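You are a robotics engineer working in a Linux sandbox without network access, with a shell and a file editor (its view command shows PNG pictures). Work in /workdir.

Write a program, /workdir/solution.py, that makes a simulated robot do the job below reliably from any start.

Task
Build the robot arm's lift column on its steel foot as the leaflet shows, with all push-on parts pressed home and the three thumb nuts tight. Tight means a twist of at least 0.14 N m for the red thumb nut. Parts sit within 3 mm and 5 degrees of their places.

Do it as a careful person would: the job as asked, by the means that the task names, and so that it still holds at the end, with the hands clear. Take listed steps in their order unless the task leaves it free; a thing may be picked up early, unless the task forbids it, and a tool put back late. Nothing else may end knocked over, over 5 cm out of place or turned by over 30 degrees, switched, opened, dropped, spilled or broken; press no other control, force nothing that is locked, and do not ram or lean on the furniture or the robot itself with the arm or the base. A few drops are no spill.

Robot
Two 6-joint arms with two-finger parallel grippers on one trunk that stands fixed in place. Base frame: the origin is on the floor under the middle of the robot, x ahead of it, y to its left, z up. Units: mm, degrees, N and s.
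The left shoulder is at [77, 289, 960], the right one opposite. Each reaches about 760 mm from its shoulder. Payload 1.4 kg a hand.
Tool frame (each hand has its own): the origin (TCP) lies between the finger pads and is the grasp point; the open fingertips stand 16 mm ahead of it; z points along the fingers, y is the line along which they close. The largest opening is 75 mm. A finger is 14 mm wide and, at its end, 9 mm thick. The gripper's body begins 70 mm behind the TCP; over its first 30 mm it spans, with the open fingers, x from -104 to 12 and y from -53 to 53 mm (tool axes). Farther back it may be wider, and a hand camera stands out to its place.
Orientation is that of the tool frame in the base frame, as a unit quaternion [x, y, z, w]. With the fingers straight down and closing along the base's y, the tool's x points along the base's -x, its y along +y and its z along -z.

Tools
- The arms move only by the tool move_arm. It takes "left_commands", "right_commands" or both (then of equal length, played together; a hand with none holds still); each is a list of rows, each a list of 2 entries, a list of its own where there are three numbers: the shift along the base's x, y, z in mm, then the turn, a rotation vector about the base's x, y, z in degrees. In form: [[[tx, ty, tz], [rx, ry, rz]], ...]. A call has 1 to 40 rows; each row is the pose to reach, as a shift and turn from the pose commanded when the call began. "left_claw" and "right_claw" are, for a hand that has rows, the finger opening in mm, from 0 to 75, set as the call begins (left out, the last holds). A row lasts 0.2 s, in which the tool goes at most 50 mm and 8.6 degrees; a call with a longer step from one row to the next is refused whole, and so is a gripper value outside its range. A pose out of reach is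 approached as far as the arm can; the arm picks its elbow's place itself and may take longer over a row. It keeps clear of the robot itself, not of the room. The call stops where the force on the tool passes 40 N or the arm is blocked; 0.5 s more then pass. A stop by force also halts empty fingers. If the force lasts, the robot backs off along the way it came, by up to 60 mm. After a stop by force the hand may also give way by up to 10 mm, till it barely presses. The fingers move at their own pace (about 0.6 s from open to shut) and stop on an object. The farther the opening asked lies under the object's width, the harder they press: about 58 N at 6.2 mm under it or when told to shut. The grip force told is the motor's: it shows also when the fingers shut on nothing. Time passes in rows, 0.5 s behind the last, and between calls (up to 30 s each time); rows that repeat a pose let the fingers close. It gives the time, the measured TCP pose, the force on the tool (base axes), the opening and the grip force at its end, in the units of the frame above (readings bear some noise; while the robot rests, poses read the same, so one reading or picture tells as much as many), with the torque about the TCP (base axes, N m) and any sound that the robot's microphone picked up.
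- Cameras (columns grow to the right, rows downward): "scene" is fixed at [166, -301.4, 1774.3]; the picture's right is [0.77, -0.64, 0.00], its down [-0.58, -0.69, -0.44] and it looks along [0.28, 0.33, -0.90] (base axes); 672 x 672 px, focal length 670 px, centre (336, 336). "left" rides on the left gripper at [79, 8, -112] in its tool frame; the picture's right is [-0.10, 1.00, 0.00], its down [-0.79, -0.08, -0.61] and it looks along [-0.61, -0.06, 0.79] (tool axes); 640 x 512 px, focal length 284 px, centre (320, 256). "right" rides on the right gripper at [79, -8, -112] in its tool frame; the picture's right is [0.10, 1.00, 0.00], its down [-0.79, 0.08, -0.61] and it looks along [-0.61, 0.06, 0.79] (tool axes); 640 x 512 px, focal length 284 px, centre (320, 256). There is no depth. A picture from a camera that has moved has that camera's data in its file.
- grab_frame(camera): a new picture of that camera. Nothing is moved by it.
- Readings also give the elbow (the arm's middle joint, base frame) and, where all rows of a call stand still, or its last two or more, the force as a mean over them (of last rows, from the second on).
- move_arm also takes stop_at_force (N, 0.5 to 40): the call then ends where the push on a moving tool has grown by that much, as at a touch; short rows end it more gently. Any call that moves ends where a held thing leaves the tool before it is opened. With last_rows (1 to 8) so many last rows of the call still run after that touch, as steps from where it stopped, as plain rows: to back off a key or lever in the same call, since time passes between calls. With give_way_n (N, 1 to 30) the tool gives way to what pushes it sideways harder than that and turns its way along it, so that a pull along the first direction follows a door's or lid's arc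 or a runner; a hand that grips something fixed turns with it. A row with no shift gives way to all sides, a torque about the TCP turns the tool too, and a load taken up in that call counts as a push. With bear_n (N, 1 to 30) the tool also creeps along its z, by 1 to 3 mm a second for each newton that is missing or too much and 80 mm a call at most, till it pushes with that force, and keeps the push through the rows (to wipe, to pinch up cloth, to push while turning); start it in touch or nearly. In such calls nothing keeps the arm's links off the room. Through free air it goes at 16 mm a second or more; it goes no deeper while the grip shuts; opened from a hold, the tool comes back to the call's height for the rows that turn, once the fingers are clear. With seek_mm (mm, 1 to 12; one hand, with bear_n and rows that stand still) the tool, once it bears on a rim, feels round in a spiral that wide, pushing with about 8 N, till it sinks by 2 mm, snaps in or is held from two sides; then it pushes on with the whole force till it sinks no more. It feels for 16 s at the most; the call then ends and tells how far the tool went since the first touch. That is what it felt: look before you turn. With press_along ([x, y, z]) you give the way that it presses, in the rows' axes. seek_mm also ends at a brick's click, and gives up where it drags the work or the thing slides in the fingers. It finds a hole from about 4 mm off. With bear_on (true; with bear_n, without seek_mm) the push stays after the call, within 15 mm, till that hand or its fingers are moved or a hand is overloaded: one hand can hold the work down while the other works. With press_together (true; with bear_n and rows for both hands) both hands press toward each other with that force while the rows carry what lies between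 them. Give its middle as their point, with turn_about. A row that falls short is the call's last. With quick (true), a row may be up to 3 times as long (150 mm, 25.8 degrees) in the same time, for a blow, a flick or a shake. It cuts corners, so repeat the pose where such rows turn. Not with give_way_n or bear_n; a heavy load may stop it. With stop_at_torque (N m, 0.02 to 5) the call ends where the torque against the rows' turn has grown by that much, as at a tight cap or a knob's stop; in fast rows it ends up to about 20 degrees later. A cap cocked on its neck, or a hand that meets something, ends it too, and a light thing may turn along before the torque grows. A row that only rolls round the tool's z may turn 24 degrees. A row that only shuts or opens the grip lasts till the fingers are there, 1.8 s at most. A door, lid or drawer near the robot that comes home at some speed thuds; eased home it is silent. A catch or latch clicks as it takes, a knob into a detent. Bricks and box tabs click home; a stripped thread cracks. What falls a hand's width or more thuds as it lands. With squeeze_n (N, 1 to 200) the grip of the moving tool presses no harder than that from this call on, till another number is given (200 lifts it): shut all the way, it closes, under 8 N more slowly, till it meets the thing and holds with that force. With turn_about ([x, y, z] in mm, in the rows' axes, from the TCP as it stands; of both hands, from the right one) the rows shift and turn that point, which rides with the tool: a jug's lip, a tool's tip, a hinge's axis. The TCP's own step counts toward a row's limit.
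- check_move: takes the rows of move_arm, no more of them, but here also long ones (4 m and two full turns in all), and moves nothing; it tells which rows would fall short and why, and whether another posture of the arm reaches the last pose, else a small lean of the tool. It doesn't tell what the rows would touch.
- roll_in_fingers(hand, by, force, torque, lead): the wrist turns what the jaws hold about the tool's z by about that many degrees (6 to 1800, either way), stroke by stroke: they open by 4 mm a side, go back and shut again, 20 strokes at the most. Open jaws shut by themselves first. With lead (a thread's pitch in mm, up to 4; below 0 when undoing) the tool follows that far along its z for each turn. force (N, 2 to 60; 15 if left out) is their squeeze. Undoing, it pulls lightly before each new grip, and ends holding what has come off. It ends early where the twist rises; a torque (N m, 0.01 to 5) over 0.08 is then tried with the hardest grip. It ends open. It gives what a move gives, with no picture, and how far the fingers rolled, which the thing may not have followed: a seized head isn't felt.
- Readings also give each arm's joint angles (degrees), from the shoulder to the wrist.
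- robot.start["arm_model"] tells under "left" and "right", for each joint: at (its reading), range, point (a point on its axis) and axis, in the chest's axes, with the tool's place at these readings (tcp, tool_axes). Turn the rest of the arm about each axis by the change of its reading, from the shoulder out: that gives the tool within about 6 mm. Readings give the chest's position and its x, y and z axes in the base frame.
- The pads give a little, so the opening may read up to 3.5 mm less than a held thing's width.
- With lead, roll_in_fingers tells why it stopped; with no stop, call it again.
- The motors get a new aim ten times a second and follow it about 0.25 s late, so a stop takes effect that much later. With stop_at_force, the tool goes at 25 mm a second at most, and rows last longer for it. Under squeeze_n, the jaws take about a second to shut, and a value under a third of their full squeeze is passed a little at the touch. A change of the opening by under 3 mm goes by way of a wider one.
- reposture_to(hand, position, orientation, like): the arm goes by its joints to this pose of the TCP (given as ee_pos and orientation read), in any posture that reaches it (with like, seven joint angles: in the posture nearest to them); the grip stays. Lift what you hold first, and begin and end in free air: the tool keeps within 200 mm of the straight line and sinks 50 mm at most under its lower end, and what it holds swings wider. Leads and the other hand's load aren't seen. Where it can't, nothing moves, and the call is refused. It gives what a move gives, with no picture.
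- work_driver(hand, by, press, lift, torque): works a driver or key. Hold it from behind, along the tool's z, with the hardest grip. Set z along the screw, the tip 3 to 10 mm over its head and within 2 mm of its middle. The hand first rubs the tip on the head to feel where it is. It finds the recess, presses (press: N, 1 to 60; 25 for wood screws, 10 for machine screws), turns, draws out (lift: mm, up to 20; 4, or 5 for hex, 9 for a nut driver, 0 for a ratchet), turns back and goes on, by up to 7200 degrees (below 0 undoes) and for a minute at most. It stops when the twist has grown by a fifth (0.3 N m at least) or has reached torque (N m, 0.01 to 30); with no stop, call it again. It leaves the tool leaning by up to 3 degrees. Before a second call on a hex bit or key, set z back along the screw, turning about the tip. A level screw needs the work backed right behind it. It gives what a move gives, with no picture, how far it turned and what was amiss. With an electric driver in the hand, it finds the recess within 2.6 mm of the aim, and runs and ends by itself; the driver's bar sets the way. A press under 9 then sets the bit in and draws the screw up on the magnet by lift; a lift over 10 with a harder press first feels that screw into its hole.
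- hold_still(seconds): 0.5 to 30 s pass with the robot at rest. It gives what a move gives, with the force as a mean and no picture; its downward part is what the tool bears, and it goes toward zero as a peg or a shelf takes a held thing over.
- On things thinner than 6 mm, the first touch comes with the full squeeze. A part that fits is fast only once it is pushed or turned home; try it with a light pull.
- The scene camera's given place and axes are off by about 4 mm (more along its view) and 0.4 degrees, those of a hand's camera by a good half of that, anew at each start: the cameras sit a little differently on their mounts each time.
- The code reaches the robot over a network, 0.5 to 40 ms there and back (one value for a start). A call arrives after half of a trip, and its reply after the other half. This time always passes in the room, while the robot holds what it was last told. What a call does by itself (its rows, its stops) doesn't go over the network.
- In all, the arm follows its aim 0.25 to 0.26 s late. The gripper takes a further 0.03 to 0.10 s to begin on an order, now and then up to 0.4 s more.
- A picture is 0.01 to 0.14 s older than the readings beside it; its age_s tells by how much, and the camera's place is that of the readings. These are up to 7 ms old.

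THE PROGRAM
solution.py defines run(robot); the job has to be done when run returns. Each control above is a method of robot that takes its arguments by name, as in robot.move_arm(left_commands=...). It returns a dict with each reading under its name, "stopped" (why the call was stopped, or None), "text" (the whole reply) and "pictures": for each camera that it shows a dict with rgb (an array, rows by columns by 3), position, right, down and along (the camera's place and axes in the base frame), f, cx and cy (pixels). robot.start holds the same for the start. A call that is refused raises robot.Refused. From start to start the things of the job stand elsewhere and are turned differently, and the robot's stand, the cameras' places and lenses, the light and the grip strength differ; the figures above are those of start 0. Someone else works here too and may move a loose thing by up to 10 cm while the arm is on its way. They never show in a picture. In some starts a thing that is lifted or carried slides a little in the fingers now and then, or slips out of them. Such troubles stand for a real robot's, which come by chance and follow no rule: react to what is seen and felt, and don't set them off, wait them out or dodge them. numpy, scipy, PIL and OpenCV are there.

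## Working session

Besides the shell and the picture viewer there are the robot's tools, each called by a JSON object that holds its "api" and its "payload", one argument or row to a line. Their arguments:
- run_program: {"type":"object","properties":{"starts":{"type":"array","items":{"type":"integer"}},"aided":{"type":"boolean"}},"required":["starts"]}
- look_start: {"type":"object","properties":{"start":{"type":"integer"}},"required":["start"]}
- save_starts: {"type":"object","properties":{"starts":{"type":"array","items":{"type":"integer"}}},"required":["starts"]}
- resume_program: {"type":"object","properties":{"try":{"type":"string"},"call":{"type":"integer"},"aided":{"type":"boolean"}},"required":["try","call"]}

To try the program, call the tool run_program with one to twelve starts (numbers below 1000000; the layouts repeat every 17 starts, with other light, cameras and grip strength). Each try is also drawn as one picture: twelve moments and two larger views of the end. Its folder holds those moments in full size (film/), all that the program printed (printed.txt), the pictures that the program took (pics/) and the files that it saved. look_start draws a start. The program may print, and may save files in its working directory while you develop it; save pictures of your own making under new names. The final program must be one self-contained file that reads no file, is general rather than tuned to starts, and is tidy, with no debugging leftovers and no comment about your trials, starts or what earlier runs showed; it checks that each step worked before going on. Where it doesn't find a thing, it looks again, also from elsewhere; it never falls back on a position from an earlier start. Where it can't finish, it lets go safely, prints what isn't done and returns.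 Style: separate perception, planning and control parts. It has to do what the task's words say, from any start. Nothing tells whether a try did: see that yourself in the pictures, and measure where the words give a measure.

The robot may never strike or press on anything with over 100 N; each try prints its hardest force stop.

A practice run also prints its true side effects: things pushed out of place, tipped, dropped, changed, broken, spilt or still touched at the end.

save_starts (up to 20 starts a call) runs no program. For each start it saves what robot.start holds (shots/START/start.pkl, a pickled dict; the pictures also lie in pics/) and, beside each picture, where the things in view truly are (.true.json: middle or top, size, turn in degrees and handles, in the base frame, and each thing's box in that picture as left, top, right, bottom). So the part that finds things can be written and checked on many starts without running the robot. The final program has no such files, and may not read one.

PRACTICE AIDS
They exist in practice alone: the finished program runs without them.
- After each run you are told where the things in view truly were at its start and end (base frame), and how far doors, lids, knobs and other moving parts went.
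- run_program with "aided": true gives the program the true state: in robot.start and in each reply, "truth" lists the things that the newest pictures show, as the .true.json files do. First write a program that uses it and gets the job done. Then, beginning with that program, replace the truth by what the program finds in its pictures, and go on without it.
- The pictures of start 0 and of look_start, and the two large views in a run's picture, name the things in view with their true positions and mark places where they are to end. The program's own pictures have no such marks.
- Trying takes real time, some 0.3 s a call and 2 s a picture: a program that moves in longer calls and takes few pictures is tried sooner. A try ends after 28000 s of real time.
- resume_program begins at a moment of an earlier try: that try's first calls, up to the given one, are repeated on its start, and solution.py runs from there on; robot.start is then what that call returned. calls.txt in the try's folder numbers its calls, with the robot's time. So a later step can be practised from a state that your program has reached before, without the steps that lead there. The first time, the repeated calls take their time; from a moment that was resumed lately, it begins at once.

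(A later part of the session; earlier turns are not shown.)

```bash
cd /workdir; wc -l src/*; ls dev; cat dev/build.py; cat src/00_head* src/10_geometry* src/20_robot*
```

```text
    17 src/00_head.py
   220 src/10_geometry.py
   136 src/20_robot.py
   191 src/30_kit.py
   199 src/40_view.py
   292 src/43_find.py
    43 src/48_bench.py
    72 src/49_sight.py
   136 src/50_terrain.py
   230 src/55_grasps.py
    55 src/58_vantage.py
   210 src/70_arm.py
    65 src/75_hands.py
   160 src/80_survey.py
   323 src/85_insertion.py
   136 src/88_fitter.py
    21 src/90_job.py
  2506 total
__pycache__
armfit.py
base0.py
build.py
cal2.py
calib.py
cfg.json
devkit.py
dims.py
dims2.py
dry.py
dry_more.py
e1.py
e2.py
e3.py
ed.py
eng.py
exp1.py
exp10.py
exp11.py
exp12.py
exp13.py
exp14.py
exp15.py
exp2.py
exp3.py
exp4.py
exp5.py
exp6.py
exp7.py
exp8.py
exp9.py
fing.py
fing2.py
footfit.py
footposes.pkl
fv.py
gripm.py
init_foot.py
kin0.py
kin1.py
kv.py
lg.py
lib.py
load12.py
load6.py
mon.sh
mont.py
ov.py
parts0.py
parts1.py
show_leaf.py
t.py
t0.py
t1.py
t10.py
t11.py
t12.py
t13.py
t14.py
t15.py
t16.py
t17.py
t18.py
t19.py
t2.py
t20.py
t21.py
t22.py
t23.py
t24.py
t25.py
t26.py
t27.py
t3.py
t30.py
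t31.py
t32.py
t33.py
t34.py
t35.py
t36.py
t37.py
t38.py
t39.py
t4.py
t40.py
t41.py
t42.py
t43.py
t5.py
t50.py
t51.py
t52.py
t53.py
t54.py
t55.py
t56.py
t6.py
t60.py
t61.py
t62.py
t63.py
t64.py
t65.py
t7.py
t8.py
t9.py
import glob,sys
def source(final=False):
    text='\n\n'.join(open(f).read().rstrip('\n')+'\n' for f in sorted(glob.glob('/workdir/src/[0-9]*.py')))
    return ''.join(l for l in text.splitlines(True) if not (final and l.rstrip().endswith('#dev')))
if __name__=='__main__':
    open('/workdir/dev/lib.py','w').write(source())
    if len(sys.argv)>1:
        final=sys.argv[1]=='final'
        extra='' if final else ''.join('\n\n'+open(f'/workdir/dev/{n}.py').read() for n in sys.argv[1:])
        open('/workdir/solution.py','w').write(source(final)+extra)
"""Builds the lift column on its steel foot, in the order of the leaflet.

The file has six parts: geometry, models (of the robot and of the kit), perception, planning,
control, and the job that ties them together. Units are mm, degrees and N; poses are 4 x 4
matrices in the robot's base frame unless a comment says otherwise.
"""
from collections import namedtuple
from contextlib import suppress
from dataclasses import dataclass, field
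from functools import cached_property, lru_cache
from itertools import product

import cv2
import numpy as np
from scipy.optimize import linear_sum_assignment
from scipy.spatial import ConvexHull
from scipy.spatial.transform import Rotation
# ======================================================================================
# Geometry
# ======================================================================================

def turn(vector):
    """Rotation matrix of a rotation vector in degrees."""
    return Rotation.from_rotvec(np.radians(vector)).as_matrix()


def turn_vector(R):
    return np.degrees(Rotation.from_matrix(R).as_rotvec())


def pose(place=(0, 0, 0), R=np.eye(3)):
    place, R = np.asarray(place, float), np.asarray(R, float)
    T = np.zeros(np.broadcast_shapes(place.shape[:-1], R.shape[:-2]) + (4, 4))
    T[..., :3, :3], T[..., :3, 3], T[..., 3, 3] = R, place, 1
    return T


def hinge(axis, angle, place=(0, 0, 0)):
    """Pose turned by angle (or by an array of angles) about axis 0, 1 or 2."""
    a = np.radians(angle)
    R = np.zeros(np.shape(a) + (3, 3))
    i, j = (axis + 1) % 3, (axis + 2) % 3
    R[..., axis, axis] = 1
    R[..., i, i] = R[..., j, j] = np.cos(a)
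    R[..., j, i], R[..., i, j] = np.sin(a), -np.sin(a)
    return pose(place, R)


def inv(T):
    R = np.swapaxes(T[..., :3, :3], -1, -2)
    return pose(-(R @ T[..., :3, 3:])[..., 0], R)


def apply(T, points):
    """Points (n, 3) moved by one pose or by a stack of poses."""
    return np.asarray(points) @ np.swapaxes(T[..., :3, :3], -1, -2) + T[..., None, :3, 3]


def nudge(T, step):
    """T shifted and turned along its own axes by a 6-vector."""
    step = np.asarray(step, float)
    return T @ pose(step[..., :3], turn(step[..., 3:]))


def gap(A, B):
    """The 6-vector that nudges A onto B."""
    D = inv(A) @ B
    return np.r_[D[:3, 3], turn_vector(D[:3, :3])]


def raised(T, height):
    return pose(np.multiply.outer(height, [0, 0, 1])) @ T


def yaw_of(T):
    return np.degrees(np.arctan2(T[1, 0], T[0, 0]))


def lean_of(T):
    return np.degrees(np.arccos(np.clip(T[2, 2], -1, 1)))


def upright(T, z=None):
    """T without its lean; given z, at that height."""
    return hinge(2, yaw_of(T), (*T[:2, 3], T[2, 3] if z is None else z))


def wrap(angle, period=360):
    return (angle + period / 2) % period - period / 2


def line(A, B, step=10.0, step_turn=3.0):
    """Poses on the straight way from A (left out) to B."""
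    d = gap(A, B)
    n = int(max(np.linalg.norm(d[:3]) / step, np.linalg.norm(d[3:]) / step_turn)) + 1
    return nudge(A, np.arange(1, n + 1)[:, None] / n * d)


def tool_at(place, heading, tilt):
    """Tool pose with level jaws; heading is the way it looks, tilt its lean from straight down."""
    return hinge(2, heading, place) @ hinge(1, 180 - np.asarray(tilt, float))


def box(x0, x1, y0, y1, z0, z1):
    return np.array([[x0, y0], [x1, y0], [x1, y1], [x0, y1]], float), z0, z1


def ring_points(radius, z, n=12, centre=(0, 0)):
    a = (np.arange(n) + 0.5) * 2 * np.pi / n
    return np.c_[centre[0] + radius * np.cos(a), centre[1] + radius * np.sin(a), np.full(n, z)]


def grid(*axes):
    return np.stack(np.meshgrid(*axes, indexing="ij"), -1).reshape(-1, len(axes)).astype(float)


def skin(corners, step):
    """Points about step apart all over the convex hull of the corners."""
    corners = np.asarray(corners, float)
    points = []
    for face in corners[ConvexHull(corners).simplices]:
        n = int(2 * np.linalg.norm(face - np.roll(face, 1, 0), axis=1).max() / step) + 1
        share = grid(np.arange(n + 1), np.arange(n + 1)) / n
        share = share[share.sum(1) < 1.0001]
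        points.append(face[0] + share @ (face[1:] - face[0]))
    points = np.vstack(points)
    return np.vstack([corners, points[np.unique(np.round(points / step), axis=0, return_index=True)[1]]])


class Shape:
    """A solid of upright cylinders (x, y, r, z0, z1), upright convex prisms (outline, z0, z1) and
    convex hulls, with the edges that a picture shows of it. rings (x, y, r, z) and lines (a, b)
    are further edges, such as the rims of holes."""

    def __init__(self, cylinders=(), prisms=(), hulls=(), rings=(), lines=(), step=1.5):
        self.cylinders = np.array(cylinders, float).reshape(-1, 5)
        solids = [np.array([[*p, z] for p in o for z in (z0, z1)]) for o, z0, z1 in prisms] + list(hulls)
        faces = [np.unique(ConvexHull(s).equations.round(6), axis=0) for s in solids]
        self.planes = np.tile([0, 0, 0, -1e3], (len(faces), max(map(len, faces), default=1), 1))
        for planes, face in zip(self.planes, faces):
            planes[:len(face)] = face
        self.pieces = solids + [np.vstack([ring_points(r, z, 16, (x, y)) for z in ends])
                                for x, y, r, *ends in self.cylinders]
        edges = [np.zeros((0, 9))]

        def add_line(a, b, outward):
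            a, b = np.array(a, float), np.array(b, float)
            length = np.linalg.norm(b - a)
            n = int(np.clip(length / step, 1, 24))
            share = (np.arange(n)[:, None] + 0.5) / n
            edges.append(np.c_[a + share * (b - a), np.tile([*(b - a) / length, *outward], (n, 1))])

        def add_circle(x, y, r, z, side):
            unit = ring_points(1, 0, int(np.clip(6.3 * r / step, 10, 48)))
            outward = unit * abs(side) + [0, 0, -side if side else 1]
            edges.append(np.c_[[x, y, z] + r * unit, np.cross([0, 0, 1], unit), outward])

        for outline, z0, z1 in prisms:
            along = np.roll(outline, -1, 0) - outline
            out = along[:, ::-1] * [1, -1] / np.linalg.norm(along, axis=1)[:, None]
            for k, corner in enumerate(outline):
                add_line([*corner, z1], [*(corner + along[k]), z1], [*out[k], -1])
                add_line([*corner, z0], [*(corner + along[k]), z0], [*out[k], 1])
                add_line([*corner, z0], [*corner, z1], [*(out[k] + out[k - 1]), 0])
        for x, y, r, z0, z1 in self.cylinders:
            add_circle(x, y, r, z1, 1)
            add_circle(x, y, r, z0, -1)
        for ring in rings:
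            add_circle(*ring, 0)
        for a, b in lines:
            add_line(a, b, (0, 0, 0))
        edges = np.vstack(edges)
        edges = edges[~self.holds(edges[:, :3] + 0.3 * edges[:, 6:])]
        self.points, self.tangents = edges[:, :3], edges[:, 3:6]
        flanks = []
        for x, y, r, z0, z1 in self.cylinders:
            n = int(np.clip((z1 - z0) / step, 1, 20))
            flanks += [(x, y, r, z0 + (k + 0.5) / n * (z1 - z0), side) for k in range(n) for side in (-1, 1)]
        self.flanks = np.array(flanks).reshape(-1, 5)

    @cached_property
    def surface(self):
        return np.vstack([skin(piece, 6.0) for piece in self.pieces])

    @cached_property
    def ball(self):
        """The middle and the radius of a ball round it."""
        corners = np.vstack(self.pieces)
        middle = (corners.min(0) + corners.max(0)) / 2
        return middle, np.linalg.norm(corners - middle, axis=1).max() + 2

    def holds(self, points):
        c, z = self.cylinders, points[:, 2:]
        radial = np.linalg.norm(points[:, None, :2] - c[:, :2], axis=2)
        in_cylinder = (radial < c[:, 2] - 0.05) & (z > c[:, 3] + 0.05) & (z < c[:, 4] - 0.05)
        depth = np.einsum("mkj,nj->nmk", self.planes[..., :3], points) + self.planes[..., 3]
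        return in_cylinder.any(1) | (depth < -0.05).all(2).any(1)

    def edges(self, eye):
        """Edge points and their tangents, with the flanks of the cylinders as seen from eye."""
        centre, r, z, side = self.flanks[:, :2], *self.flanks[:, 2:].T
        d = eye[:2] - centre
        a = np.arctan2(d[:, 1], d[:, 0]) + side * np.arccos(r / np.maximum(np.hypot(*d.T), r))
        flank = np.c_[centre + r[:, None] * np.c_[np.cos(a), np.sin(a)], z]
        return np.vstack([self.points, flank]), np.vstack([self.tangents, np.tile([0, 0, 1.0], (len(z), 1))])

    def hides(self, eye, points, grow=-0.12):
        """Which points the solid, grown by so much, hides from eye."""
        rays, c = points - eye, self.cylinders
        with np.errstate(divide="ignore", invalid="ignore"):
            offset = eye[:2] - c[:, :2]
            a, b = (rays[:, :2] ** 2).sum(1)[:, None], rays[:, :2] @ offset.T
            root = np.sqrt(b * b - a * ((offset ** 2).sum(1) - (c[:, 2] + grow) ** 2))
            low, high = (c[:, 3] - grow - eye[2]) / rays[:, 2:], (c[:, 4] + grow - eye[2]) / rays[:, 2:]
            enter = np.maximum((-b - root) / a, np.minimum(low, high)).clip(0)
            leave = np.minimum((-b + root) / a, np.maximum(low, high)).clip(None, 1)
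            hidden = (enter < leave).any(1)
            slope = np.einsum("mkj,nj->nmk", self.planes[..., :3], rays) + 1e-12
            cross = (grow - self.planes[..., 3] - self.planes[..., :3] @ eye) / slope
            enter = np.where(slope < 0, cross, 0).max(2).clip(0)
            leave = np.where(slope > 0, cross, 1).min(2).clip(None, 1)
        return hidden | (enter < leave).any(1)


class Turned(Shape):
    """A shape in another pose."""

    def __init__(self, shape, T):
        self.shape, self.T = shape, T
        self.pieces, self.points = [apply(T, piece) for piece in shape.pieces], apply(T, shape.points)

    def edges(self, eye):
        points, tangents = self.shape.edges(apply(inv(self.T), [eye])[0])
        return apply(self.T, points), tangents @ self.T[:3, :3].T

    def hides(self, eye, points, grow=-0.12):
        return self.shape.hides(apply(inv(self.T), [eye])[0], apply(inv(self.T), points), grow)
# ======================================================================================
# Models: the robot
# ======================================================================================

SIDES = {"left": 1, "right": -1}
JOINT_RANGE = np.array([[-120, 120], [-60, 118], [2, 175], [-88, 88], [-75, 75], [-118, 118]], float)
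UPPER_ARM, FOREARM, WRIST = 264.0, (245.0, 60.0), 74.0
FLANGE = np.array([-44, 0, -166.3])
LONGEST_STRETCH = 513.0
OPEN = 75.0
JOINT_GIVE = np.array([0, 0.03, 0.02, 0.62, 0.85, 0])
JOINT_SOFTNESS = np.array([0.2, 0.16, 0.22, 3.4, 3.2, 4.5])
BASE_PLAY = 0.12
TABLE, PLATFORM_EDGE, PLATFORM_TOP = 742.0, 152, 880
PLATFORM = Shape([(65, y, 62, 0, 1010) for y in (-300, 300)], [box(-100, PLATFORM_EDGE, -452, 452, 0, PLATFORM_TOP)])
MAST = box(-100, 70, -85, 85, 0, 1700)
PLATFORM_ZONE = Shape(PLATFORM.cylinders, [box(-100, PLATFORM_EDGE + 8, -452, 452, 0, PLATFORM_TOP + 8), MAST])


def shadow_edge(eye):
    """The x up to which the platform hides the table from eye."""
    x, z = eye[..., 0], eye[..., 2]
    return np.maximum(x + (PLATFORM_EDGE - x) * (z - TABLE) / np.maximum(z - PLATFORM_TOP, 1), PLATFORM_EDGE)


def shoulder(side):
    return np.array([60, 300 * side, 959.9])


def link_poses(side, q):
    """Poses of forearm, wrist and tool for joint angles q (..., 6)."""
    q = np.moveaxis(np.asarray(q, float), -1, 0)
    forearm = hinge(2, q[0], shoulder(side)) @ hinge(1, q[1], (20, 0, 0)) @ hinge(1, q[2] - 90, (0, 0, UPPER_ARM))
    wrist = forearm @ hinge(1, q[3] - 90, (FOREARM[0], 0, FOREARM[1]))
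    return forearm, wrist, wrist @ hinge(0, q[4], (0, 0, -WRIST)) @ hinge(2, q[5]) @ hinge(1, 180, FLANGE)


def forward(side, q):
    return link_poses(side, q)[2]


def inverse(side, T):
    """Joint angles for tool poses T, and the slack left to the nearest limit (below 0: no reach)."""
    centre = T[..., :3, 3] + T[..., :3, :3] @ FLANGE - shoulder(side)
    azimuth = np.degrees(np.arctan2(centre[..., 1], centre[..., 0]))
    R = (hinge(2, -azimuth) @ T)[..., :3, :3]
    pitch = np.degrees(np.arctan2(R[..., 0, 2], -R[..., 2, 2]))
    R = hinge(1, pitch)[..., :3, :3] @ R
    yaw = np.degrees(np.arcsin(np.clip(R[..., 1, 2], -1, 1)))
    roll = np.degrees(np.arctan2(-R[..., 0, 1], -R[..., 0, 0]))
    out = np.hypot(centre[..., 0], centre[..., 1]) - WRIST * np.sin(np.radians(pitch)) - 20
    up = centre[..., 2] + WRIST * np.cos(np.radians(pitch))
    stretch, lower = np.hypot(out, up), np.hypot(*FOREARM)

    def corner(a, b, c):
        return np.degrees(np.arccos(np.clip((a * a + b * b - c * c) / (2 * a * b), -1, 1)))

    lift = np.degrees(np.arctan2(out, up)) - corner(UPPER_ARM, stretch, lower)
    elbow = 180 - corner(UPPER_ARM, lower, stretch) + np.degrees(np.arctan2(FOREARM[1], FOREARM[0]))
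    q = np.stack([azimuth, lift, elbow, 180 - pitch - lift - elbow, yaw, roll], -1)
    slack = np.minimum(q - JOINT_RANGE[:, 0], JOINT_RANGE[:, 1] - q).min(-1)
    return q, np.minimum(slack, LONGEST_STRETCH - stretch)


def overdrive(side, q, force):
    """How far each joint's aim has to lie beyond q for the tool to push with this force."""
    places = forward(side, q + np.eye(7, 6) * 0.01)[:, :3, 3]
    return (places[:6] - places[6]) @ force / 1000 / np.radians(0.01) * JOINT_SOFTNESS


def sag(side, q):
    """How far the links' own weight bends each joint beyond its motor, in degrees."""
    forearm, wrist, tool = link_poses(side, np.asarray(q)[..., None, :] + np.eye(7, 6) * 0.01)
    masses = ((0.8, tool, (-32, 0, -105)), (0.45, wrist, (25, 0, -55)), (1.8, forearm, (78, 0, 28)))
    energy = sum(9.81e-3 * mass * (link[..., 2, :] @ [*centre, 1]) for mass, link, centre in masses)
    return (energy[..., 6:] - energy[..., :6]) / np.radians(0.01) * JOINT_GIVE


# A finger is a blade: rows of (z, x of its back edge, x of its front edge, thickness), tool frame.
BLADE = [(16, -6.4, 5.6, 3.0), (-7, -25, 6, 6.7), (-11, -29, 6, 7.4), (-25, -45, 6.3, 12.7),
         (-38, -75, 6.6, 18), (-45, -104, 7, 22), (-56, -104, 12, 22)]
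PALM = grid((-104, 12), (-42, 42), (-90, -56))
PALM_CLEARANCE = np.array([(x, side * y, z) for x, y in ((10, 30), (-22, 52), (-68, 52), (-103, 33))
                           for side in (-1, 1) for z in (-100, -56)])


def finger_hulls(opening, pieces=tuple(zip(BLADE, BLADE[1:])), least=0):
    return [np.array([(x, side * (opening / 2 + y), z) for z, back, front, thick in rows
                      for x in (back, front) for y in (0, max(thick, least))])
            for side in (-1, 1) for rows in pieces]


def drum(axis, radius, start, end, centre=(0, 0, 0)):
    ends = np.vstack([ring_points(radius, start), ring_points(radius, end)])
    return np.roll(ends, axis + 1, axis=1) + centre


def camera_hulls(side):
    bar = np.vstack([grid([x], y + np.array([-4, 4]), (-124, -116)) for x, y in ((0, 0), (80, 8 * side))])
    return [bar, grid((72, 100), 8 * side + np.array([-14, 14]), (-138, -110))]


@lru_cache(128)
def hand_shape(opening, side=0):
    """The hand with the outline of its fingers as edges; given a side, with its camera too."""
    lines = []
    for sign in (-1, 1):
        back = [(4.5, 0.1, 16), (-6.4, 0.2, 16), (-25.3, 0.6, -7), (-45, 2.6, -25)]
        front = [(5.6, 3, 15), (6, 7.4, -11.3), (6.4, 14.7, -29.8), (7, 22.3, -49.6)]
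        for chain in [back, front] + [[(5.6, 0.7, 16), (5.6, 1.3, 16)]] * 3:
            chain = [(x, sign * (opening / 2 + y), z) for x, y, z in chain]
            lines += zip(chain, chain[1:])
    return Shape(hulls=finger_hulls(opening) + [PALM, HAND_MOTOR] + camera_hulls(side) * abs(side), lines=lines)


@lru_cache(128)
def hand_points(side, opening):
    """Points all over the space that the hand and its camera take up, tool frame."""
    hulls = finger_hulls(opening, [BLADE], 8) + [PALM_CLEARANCE, HAND_MOTOR] + camera_hulls(side)
    return np.vstack([skin(hull, 5.0) for hull in hulls])


HAND_MOTOR = drum(2, 31, -170, -90, (-44, 0, 0))
WRIST_POINTS = np.vstack([skin(drum(0, 33, -35, 88, (0, 0, -WRIST)), 11), skin(drum(1, 35, -42, 42), 11),
                          skin(grid((0, 88), (-33, 33), (-WRIST, 0)), 11)])
FOREARM_POINTS = skin(drum(0, 38, 0, FOREARM[0], (0, 0, FOREARM[1])), 12)


def arm_points(side, q, hand):
    """Points all over an arm at postures q, given those of its hand."""
    forearm, wrist, tool = link_poses(side, q)
    return np.concatenate([apply(tool, hand), apply(wrist, WRIST_POINTS), apply(forearm, FOREARM_POINTS)], -2)


# An arm's errors: six joint offsets, a nudge of its base and a nudge of its camera.
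ARM_ERROR_SPREAD = np.array([1, 0.7, 0.7, 2, 2, 2] + [8, 4, 2.5, 0.4, 0.7, 0.01] + [0.5, 0.5, 1, 0.15, 0.15, 0.15])
```

```bash
cd /workdir; cat src/30_kit* src/40_view*
```

```text
# ======================================================================================
# Models: the kit. A part's frame stands on its lowest point; the foot's has the motor's axis
# as z and looks along y at the rear rod.
# ======================================================================================

RODS = [(-58, 0), (58, 0), (0, 58)]
FRONT = (0, -52)


def frame(x, y, inner, z0, z1, centre=(0, 0)):
    """The four walls of a pocket."""
    (u, v), (a, b) = centre, inner
    return [box(u - x, u - a, v - y, v + y, z0, z1), box(u + a, u + x, v - y, v + y, z0, z1),
            box(u - x, u + x, v + b, v + y, z0, z1), box(u - x, u + x, v - y, v - b, z0, z1)]


def tee(height):
    return [box(-76.3, 76.3, -18.2, 18.2, 0, height), box(-18.2, 18.2, 18.2, 76.3, 0, height)]


def octagon(a, c, z0, z1):
    return np.array([[a, -c], [a, c], [c, a], [-c, a], [-a, c], [-a, -c], [-c, -a], [c, -a]], float), z0, z1


FOOT = Shape(
    cylinders=[(x, y, *piece) for x, y in RODS for piece in ((12, 8, 75), (4.8, 75, 174.5), (2.65, 174.5, 192))],
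    prisms=[box(-84.9, 84.9, -70, 79.9, 7.1, 7.2), *frame(24.8, 24.8, (21.35, 21.35), 8, 19.1)[:3],
            box(-24.8, -9.2, -24.8, -21.35, 8, 19.1), box(9.2, 24.8, -24.8, -21.35, 8, 19.1),
            box(-13, 13, -60.6, -43.4, 8, 53), box(-8.2, 8.2, -58.8, -55.3, 53, 61.3),
            box(-8.2, 8.2, -48.7, -45.2, 53, 61.3)], step=2.0)

# A grip: the point of the part that the finger tips come down to, the headings that the hand may
# have there (None: any), the part's width between the pads, and how far it may swivel there.
Grip = namedtuple("Grip", "point headings width drawback swivel", defaults=[0, 0.5])


@dataclass(eq=False)
class Kind:
    """A kind of part. spots: points of it by their colour. symmetry: in how many turns it looks the
    same (0: it is round). seats: where it is to end, in the foot's frame. gates: the heights above
    its seat at which it may meet a rim. drops: heights from which it may be left to slide home.
    lean and rest: how far it may lean, and how high it rests, before it is taken. falls: the ways
    in which it may tip over, as (axis, angle)."""
    name: str
    shape: Shape
    spots: dict
    symmetry: int
    grips: list
    seats: list
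    gates: tuple
    joint: str = "slides"
    drops: tuple = (0,)
    lean: float = 0.3
    rest: float = 0
    falls: tuple = ()

    def __post_init__(self):
        self.part, self.attitude = self, np.eye(4)

    @property
    def entry(self):
        return self.gates[0]

    @cached_property
    def fallen(self):
        """The kinds that it makes when it has dropped: perched on something, or tipped over."""
        return [Fallen(self, axis, angle) for axis, angle in ((1, 0), *self.falls)]

    @cached_property
    def halo(self):
        """Points on the table just round it."""
        ways = ring_points(1, 0, 16)
        corners = np.vstack(self.shape.pieces) * [1, 1, 0]
        return corners[(ways @ corners.T).argmax(1)] + ways * (5 + self.radius / 15)

    @cached_property
    def height(self):
        return np.vstack(self.shape.pieces)[:, 2].max()

    @cached_property
    def radius(self):
        return np.linalg.norm(np.vstack(self.shape.pieces)[:, :2], axis=1).max()


class Fallen(Kind):
    """A part as it lies when it has tipped by an angle about its x or y. attitude is the part's
    own frame in the frame of this kind, which stands on the lowest point under its colour."""

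    def __init__(self, part, axis, angle):
        T = hinge(axis, angle)
        middle = apply(T, next(iter(part.spots.values()))).mean(0)[:2] * bool(angle % 180)
        T = pose([*-middle, -apply(T, np.vstack(part.shape.pieces))[:, 2].min()]) @ T
        spots = {colour: apply(T, points * [0.85, 0.85, 0.9]) for colour, points in part.spots.items()} if angle else part.spots
        headings, grips = ((90, 270), (0, 180))[axis], []
        for grip in part.grips:
            if grip.width > 6 and grip.headings in (None, headings):
                x, y, z = apply(T, [np.add(grip.point, (0, 0, 4))])[0]
                grips.append(grip._replace(point=(x, y, max(z - 4, 1.5)), headings=headings if angle % 180 else grip.headings))
        super().__init__(f"fallen {part.name} {axis} {angle}", Turned(part.shape, T), spots, 1 if angle % 180 else part.symmetry,
                         grips if angle else part.grips, [], (), lean=4 if angle else 8)
        self.part, self.attitude = part, T


def disc(name, radius, height, holes, spots, grip_heights, seats, gates, hub=(0, 0), **more):
    """A round part, which may stand on a hub (radius, height)."""
    cylinders = [(0, 0, radius, hub[1], height)] + [(0, 0, hub[0], 0, hub[1])] * (hub[1] > 0)
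    shape = Shape(cylinders, rings=[(0, 0, r, height) for r in holes])
    grips = [Grip((0, 0, z), None, 2 * radius, k) for k, z in enumerate(grip_heights)]
    return Kind(name, shape, spots, 0, grips, seats, gates, **more)


def tee_grips(z, drawback=0):
    return [Grip((x * share, y * share, z), (0, 180) if x else (90, 270), 36.3, drawback + k)
            for k, share in enumerate((0.65, 1)) for x, y in RODS]


def on_rods(z):
    return [(x, y, z) for x, y in RODS[::-1]]


MOTOR = Kind(
    "stepper motor",
    Shape([(0, 0, 10.5, 38, 39.7), (0, 0, 2.3, 39.7, 60)],
          [octagon(21, 16.8, 0, 9), octagon(20.6, 15, 9, 30), octagon(21, 16.8, 30, 38), box(-8, 8, -28, -21, 1.5, 7.5)],
          rings=[(x, y, 1.5, 38) for x, y in product((-15.5, 15.5), repeat=2)]),
    {"not green": np.vstack([ring_points(16, 38), ring_points(20.5, 19)]), "grey": ring_points(15, 38)}, 1,
    [Grip((0, y, z), (90, 270), 42, (z - 24 - y / 2) / 8) for y in (0, -7, -14) for z in (24, 29)]
    + [Grip((0, 0, 26), (0, 180), 42, 1), Grip((0, 0, 50), range(255, 286, 3), 4.6, 9, 4),
       Grip((0, 0, 42), (*range(0, 250, 18), *range(254, 287, 4), *range(300, 360, 15)), 4.6, 8, 4)],
    [(0, 0, 8)], (11,), drops=(0, 6), falls=[(1, 90)])
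SWITCH = Kind(
    "limit switch",
    Shape([(0, 0, 1.9, 21, 26)], [box(-12, 12, -7.6, 7.6, 8.6, 9.6), box(-9.7, 9.7, -3.4, 3.4, 9.6, 21)]),
    {"red": grid((-11, -5, 5, 11), (-6.3, 6.3), [9.6]), "black": grid((-7.5, -5, 5, 7.5), [0], (16, 20))}, 2,
    [Grip((0, 0, 13.5), (90, 270), 19.4, 1), Grip((0, 0, 13.5), (0, 180), 6.9), Grip((5, 0, 13.5), (0, 180), 6.9, 3)],
    [(*FRONT, 56)], (6,), "clicks", falls=[(1, 101), (0, 110), (0, 73)])
COUPLER = disc("shaft coupler", 9.35, 25, [5], {"blue": np.vstack([ring_points(7.4, 25), ring_points(5, 8)])},
               (10, 16), [(0, 0, 56)], (12,), joint="clicks", falls=[(1, 90)])
SPINDLE = Kind(
    "spindle", Shape([(0, 0, 4, 0, 18), (0, 0, 10.8, 18, 22), (0, 0, 4.9, 22, 35), (0, 0, 3.75, 35, 139)]),
    {"brass": ring_points(8, 22)}, 0, [Grip((0, 0, 95), None, 8)], [(0, 0, 69)], (12,), "clicks",
    lean=2, rest=4, falls=[(1, 93.4)])
STOP = disc("bump stop", 13.9, 15.5, [5.2], {"black": np.vstack([ring_points(10, 15.5), ring_points(13.5, 8)])},
            (2.5, 7), on_rods(75), (117, 100), drops=(0, 15, 30, 45, 60, 75), falls=[(1, 90)])
CARRIAGE = Kind(
    "carriage",
    Shape(prisms=tee(17.5) + [box(-15.1, 15.1, -61.6, -18.2, 0, 7.7), *frame(15.1, 9.6, (12.1, 6.7), 7.7, 17.5, FRONT)],
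          rings=[(x, y, 9.5, 17.5) for x, y in RODS] + [(0, 0, 5, 17.5)], step=2.5),
    {"orange": np.r_[grid((-72, -40, -20, 20, 40, 72), (-12, 12), [17]), grid((-12, 12), (-50, -30, 30, 45, 72), [8])]},
    1, [Grip((0, -50, 2.5), (90, 270), 30), *tee_grips(3, 1)], [(0, 0, 91)], (118, 13), "hangs", (0, 10, 25, 45))
BUSH = Kind(
    "rod bearing",
    Shape([(0, 0, 9.2, 0, 16.5), (0, 0, 15, 16.5, 19.3), (0, 0, 9.3, 19.3, 35.2)],
          rings=[(0, 0, 5.4, 35.5)] + [(0, 0, 9.3, z) for z in (3.8, 5.1, 29.9, 31.2)]),
    {"not green": ring_points(12.3, 19.3), "grey": ring_points(7.4, 35.5)}, 0,
    [Grip((0, 0, 24), None, 18.6), Grip((0, 0, 29), None, 18.6, 1)], on_rods(93), (99, 82, 16), falls=[(1, 90), (1, 71)])
SERVO = Kind(
    "servo", Shape([(0, 0, 2.4, 26, 31.7)], [box(-11.4, 11.4, -6, 6, 0, 26)]),
    {"blue": grid((-9.5, -6, 6, 9.5), (-4, 4), [26])}, 2,
    [Grip((0, 0, 13), (90, 270), 23), Grip((0, 0, 13), (0, 180), 12)], [(*FRONT, 99)], (10,),
    falls=[(0, 90), (1, 90)])
PINION = disc("pinion", 11.7, 14, [], {"yellow": np.vstack([ring_points(9, 14), ring_points(4, 14, 4)])},
              [4], [(*FRONT, 126)], (5,), hub=(5, 5.7), joint="clicks", lean=8, falls=[(1, 40), (1, 90), (1, 180)])
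PLATE = Kind(
    "top plate",
    Shape([(0, 0, 14.8, 10, 14)], tee(10), rings=[(x, y, 3, 10) for x, y in RODS] + [(0, 0, 12.6, 14)], step=2.5),
    {"white": np.r_[grid((-72, -45, -25, 25, 45, 72), (-12, 12), [10]), grid((-12, 12), (30, 45, 72), [10])]}, 1,
    tee_grips(2), [(0, 0, 175)], (33, 17))
BEARING = disc("ball bearing", 11.5, 8, [9.6, 6.3, 4.2], {"red": ring_points(8, 8), "not red": ring_points(4.3, 8)},
               [2], [(0, 0, 185)], (23,), joint="lies", drops=[3], falls=[(1, 90)])
NUT = disc("thumb nut", 10.7, 12, [2.7], {"red": np.vstack([ring_points(9, 12, 6), ring_points(4.7, 12)])},
           [4.5], on_rods(185), (7,), hub=(6.5, 3), joint="screws", falls=[(1, 90), (1, 180)])
WHEEL = disc("hand wheel", 14.5, 20, [], {"purple": np.vstack([ring_points(11, 20), ring_points(4, 20, 4)])},
             [8], [(0, 0, 200)], (8,), hub=(8.4, 9), joint="clicks", falls=[(1, 56), (1, 90), (1, 180)])

ORDER = [MOTOR, SWITCH, COUPLER, SPINDLE, STOP, CARRIAGE, BUSH, SERVO, PINION, PLATE, BEARING, NUT, WHEEL]

STAND = Kind("foot", FOOT, {"grey": grid((-75, -35, 35, 75), (-62, -30, 35, 72), [7])}, 1, [], [], ())
SPINDLE_SWAY = Shape([(0, 0, 8, 0, 142)])
THREAD_LENGTH, THREAD_PITCH = 5.3, 1.0
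CUP = Shape([(0, 0, 10.5, 4, 21)], [box(-22, 22, -28, 28, 0, 4)])
MOTOR_PLUG = grid((-5, 0, 5), (-26, -24), [7.5])
LEAFLET_WIDTH = 420
LEAFLET = Shape(prisms=[box(k * 6 - 4, 200, -214, 214, 0, k * 10.4 + 14) for k in range(25)])
PAGE_CORNERS = np.array([(0, -210, 4), (0, 210, 4), (148.5, 210, 261), (148.5, -210, 261)])
PAGE = Shape(hulls=[np.vstack([PAGE_CORNERS + [1, 0, -0.5], PAGE_CORNERS + [3, 0, -1.5]])],
             lines=zip(PAGE_CORNERS, np.roll(PAGE_CORNERS, 1, 0)))

# The space that is kept clear of until it has been looked at.
UNSEEN = Shape(prisms=[box(150, 570, -400, 790, 0, 200), box(150, 570, -790, -400, 0, 240), box(570, 930, -790, 790, 0, 290)])
LOW_THINGS = Shape(prisms=[box(150, 930, -790, 790, 0, 55)])
# ======================================================================================
# Perception: pictures, and fitting shapes to their edges
# ======================================================================================

# Ranges of hue (degrees), saturation and brightness.
COLOURS = {"red": (-15, 17, 0.27, 1, 0.09, 1), "orange": (17, 36, 0.5, 1, 0.3, 1), "brass": (32, 56, 0.45, 1, 0.25, 1),
           "yellow": (38, 70, 0.32, 1, 0.42, 1), "blue": (198, 234, 0.38, 1, 0.15, 1), "purple": (245, 300, 0.28, 1, 0.2, 1),
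           "black": (-30, 330, 0, 0.27, 0, 0.33), "grey": (-30, 330, 0, 0.19, 0.24, 1), "white": (-30, 330, 0, 0.2, 0.66, 1),
           "green": (100, 180, 0.17, 1, 0.08, 1)}


class View:
    """A picture with the pose of its camera. blockers are (shape, pose, growth) of what hides things."""

    def __init__(self, picture, camera, blockers=()):
        self.rgb, self.focal = picture["rgb"], picture["f"]
        self.centre = np.array([picture["cx"], picture["cy"]]) - 0.5
        self.camera, self.blockers = camera, list(blockers)
        self.sightings = []

    def set_tool(self, tool):
        """Places a hand camera's view by the pose of its tool."""
        self.tool, self.camera = tool, tool @ self.arm.mount()
        self.blockers[:1] = [(hand_shape(self.opening), tool, 1.2)]

    @property
    @lru_cache(6)
    def smooth(self):
        return cv2.GaussianBlur(self.rgb.astype(np.float32), (0, 0), 0.6)

    @cached_property
    def edge_maps(self):
        """How clearly each pixel lies on an edge, for each of 8 directions of its normal."""
        gx, gy = cv2.Sobel(self.smooth, -1, 1, 0), cv2.Sobel(self.smooth, -1, 0, 1)
        scale = (self.smooth.mean(2) + 60) * 0.8
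        slopes = [np.linalg.norm(gx * np.cos(a) + gy * np.sin(a), axis=2) / scale for a in np.arange(8) * np.pi / 8]
        return np.array([cv2.GaussianBlur(np.clip(slopes[k] - slopes[k - 4], 0, 1) * 255, (0, 0), 1.0)
                         for k in range(8)]).astype(np.uint8)

    @cached_property
    def colours(self):
        """For each colour, how far each pixel has it."""
        hsv = cv2.cvtColor(self.smooth / 255, cv2.COLOR_RGB2HSV)
        hsv[..., 0] = (hsv[..., 0] + 30) % 360 - 30
        hsv[hsv[..., 2] < 0.09, 1] = 0
        shares = {name: cv2.GaussianBlur(cv2.inRange(hsv, limits[::2], tuple(np.add(limits[1::2], 1e-3))), (3, 3), 0.7)
                  for name, limits in COLOURS.items()}
        return shares | {f"not {name}": 255 - shares[name] for name in ("green", "red")}

    @cached_property
    def clear(self):
        """255 where the hand itself isn't in the picture."""
        mask = np.full(self.rgb.shape[:2], 255, np.uint8)
        for hull in finger_hulls(self.opening) + [PALM]:
            cv2.fillConvexPoly(mask, cv2.convexHull(self.project(hull, self.tool).astype(np.int32)), 0)
        return cv2.erode(mask, np.ones((9, 9)))

    def fade(self):
        """Frees the memory of the picture; the sightings stay."""
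        for name in ("rgb", "edge_maps", "colours", "clear"):
            self.__dict__.pop(name, None)

    def coarseness(self, T):
        """About how many mm a pixel covers of something that lies at T."""
        sight = self.camera[:3, 3] - T[:3, 3]
        distance = np.linalg.norm(sight)
        return distance / self.focal / np.sqrt(max(sight[2] / distance, 0.05))

    def project(self, points, T=np.eye(4)):
        seen = apply(inv(self.camera) @ T, points)
        return seen[..., :2] / seen[..., 2:].clip(1) * self.focal + self.centre

    def inside(self, pixels):
        return ((pixels > 3) & (pixels < np.array(self.rgb.shape[1::-1]) - 4)).all(-1)

    def lookup(self, image, pixels, *channel):
        u, v = np.moveaxis(np.round(pixels).astype(int), -1, 0)
        return image[(*channel, v.clip(0, self.rgb.shape[0] - 1), u.clip(0, self.rgb.shape[1] - 1))]

    def shows(self, points, others=()):
        """Which of these base-frame points are in the picture and hidden by nothing."""
        eye = self.camera[:3, 3]
        seen = self.inside(self.project(points)) & ((points - eye) @ self.camera[:3, 2] > 20)
        rays = points - eye
        lengths = np.linalg.norm(rays, axis=1)
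        for shape, T, grow in [*self.blockers, *others]:
            middle, radius = shape.ball
            middle = T[:3, :3] @ middle + T[:3, 3] - eye
            along = np.minimum(rays @ middle / lengths, lengths)
            near = seen & (middle @ middle - 2 * along * (rays @ middle) / lengths + along ** 2 < radius ** 2)
            if near.any():
                seen[near] = ~shape.hides((eye - T[:3, 3]) @ T[:3, :3], (points[near] - T[:3, 3]) @ T[:3, :3], grow)
        return seen

    def outline(self, bodies, T, others=()):
        """The visible edges of bodies, given as (shape, pose in T): their points in T's frame,
        their pixels and their normals in the picture."""
        points, tangents = [], []
        for shape, local in bodies:
            p, t = shape.edges(apply(inv(T @ local), [self.camera[:3, 3]])[0])
            points.append(apply(local, p))
            tangents.append(t @ local[:3, :3].T)
        points, tangents = np.vstack(points), np.vstack(tangents)
        seen = self.shows(apply(T, points), [(shape, T @ local, -0.12) for shape, local in bodies] + list(others))
        pixels = self.project(points[seen], T)
        along = self.project(points[seen] + 0.1 * tangents[seen], T) - pixels
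        along /= np.linalg.norm(along, axis=1)[:, None] + 1e-12
        return points[seen], pixels, along[:, ::-1] * [1, -1]

    def edges_near(self, pixels, normals, reach):
        """For each pixel, how far along its normal the likeliest edge lies, and how clear that is."""
        if not len(pixels):
            return np.zeros(0), np.zeros(0)
        steps = np.arange(-reach - 1, reach + 1.01, 0.5)
        places = pixels[:, None] + steps[:, None] * normals[:, None]
        along = normals[:, None, ::-1] * [1, -1]
        colours = sum(cv2.remap(self.smooth, (places + k * along).astype(np.float32), None, cv2.INTER_LINEAR,
                                borderMode=cv2.BORDER_REPLICATE) for k in (-1, 0, 1)) / 3
        slope = 100 * np.linalg.norm(colours[:, 2:] - colours[:, :-2], axis=2) / (colours[:, 1:-1].mean(2) + 60)
        peak = (slope[:, 1:-1] >= slope[:, :-2]) & (slope[:, 1:-1] > slope[:, 2:])
        merit = peak * np.sqrt(slope[:, 1:-1]) * np.exp(-0.5 * (steps[2:-2] / (0.7 * reach)) ** 2)
        best, rows = merit.argmax(1), np.arange(len(pixels))
        before, at, after = (slope[rows, best + k] for k in range(3))
        offset = steps[best + 2] + 0.25 * (before - after) / np.minimum(before - 2 * at + after, -1e-6)
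        clearness = (merit.max(1) > 0) * np.clip((at - 2.2) / 7, 0, 1)
        return np.where(clearness > 0, offset, 0), clearness

    def leverage(self, T, points, normals):
        """Pixels that each edge point moves along its normal for each nudge of T."""
        local = inv(self.camera) @ T
        seen = apply(local, points)
        pull = self.focal / seen[:, 2:] * np.c_[normals, -(normals * seen[:, :2]).sum(1) / seen[:, 2]]
        pull = pull @ local[:3, :3]
        return np.c_[pull, np.radians(np.cross(points, pull))]


# quality: the share of the expected edges that were found; information: inverse covariance of a nudge.
Fit = namedtuple("Fit", "pose quality edges information")
EDGE_NOISE = 0.8


def alone(shape):
    return [(shape, np.eye(4))]


def fit(views, bodies, start, spread, prior=None, others=(), reaches=(4, 3, 3, 2, 2, 1.5), pivot=np.eye(4), near=1e4):
    """The pose near start at which the edges of bodies best match the views, given that it lies
    within about spread (a nudge at pivot) of prior. Edges within near of the pivot count most."""
    T, prior = start @ pivot, (start if prior is None else prior) @ pivot
    bodies = [(shape, inv(pivot) @ local) for shape, local in bodies]
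    stiffness = np.diag(1 / np.asarray(spread, float) ** 2)
    for reach in reaches:
        rows = []
        for view in views:
            points, pixels, normals = view.outline(bodies, T, others)
            rows.append(np.c_[view.leverage(T, points, normals), *view.edges_near(pixels, normals, reach),
                              1 + (points ** 2).sum(1) / near ** 2])
        rows = np.vstack(rows)
        J, (offset, clearness, remoteness) = rows[:, :6], rows[:, 6:].T
        step, drift = np.zeros(6), gap(T, prior)
        for _ in range(4):
            weight = clearness / (1 + ((offset - J @ step) / (0.3 * reach)) ** 2) / EDGE_NOISE ** 2 / remoteness
            information = J.T @ (weight[:, None] * J)
            step = np.linalg.solve(information + stiffness, J.T @ (weight * offset) + stiffness @ drift)
        T = nudge(T, step)
    found = (clearness * (abs(offset - J @ step) < 0.8)).sum()
    return Fit(T @ inv(pivot), found / max(len(rows), 20), len(rows), information)


def edge_scores(view, bodies, T, guesses, others=(), most=250):
    """How well the outline that bodies have at T matches the picture at each of the guessed poses."""
    points, _, normals = view.outline(bodies, T, others)
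    if len(points) < 8:
        return np.zeros(len(guesses))
    thin = slice(None, None, len(points) // most + 1)
    channel = np.round(np.arctan2(normals[thin, 1], normals[thin, 0]) * 8 / np.pi).astype(int) % 8
    return view.lookup(view.edge_maps, view.project(points[thin], guesses), channel).mean(1) / 255


def camera_pose(picture):
    U, _, V = np.linalg.svd(np.stack([picture["right"], picture["down"], picture["along"]], 1))
    return pose(picture["position"], U @ V)


def swing_search(view, bodies, T, angle, others=()):
    """T swung about the camera, by up to angle, to where its outline matches best."""
    steps = np.arange(-angle, angle + 0.01, 0.4)
    guesses = view.camera @ pose(R=turn(grid(steps, steps, steps[len(steps) // 2 % 3::3]))) @ inv(view.camera) @ T
    return guesses[edge_scores(view, bodies, T, guesses, others, 150).argmax()]


def fit_mount(picture, mount, opening):
    """The true pose of a hand's camera in the tool frame, from the outline of the open fingers."""
    view, hand = View(picture, np.eye(4)), hand_shape(opening)
    points = apply(inv(mount), hand.points)
    outline = Shape(hulls=[PALM - [0, 0, 1000]])
    outline.points, outline.tangents = points, hand.tangents @ mount[:3, :3]
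    result = fit([view], alone(outline), np.eye(4), [1.5, 1.5, 3, 0.15, 0.15, 0.15], reaches=(9, 8, 6, 4, 4, 3, 2, 1.5))
    return mount @ inv(result.pose), result.quality
```

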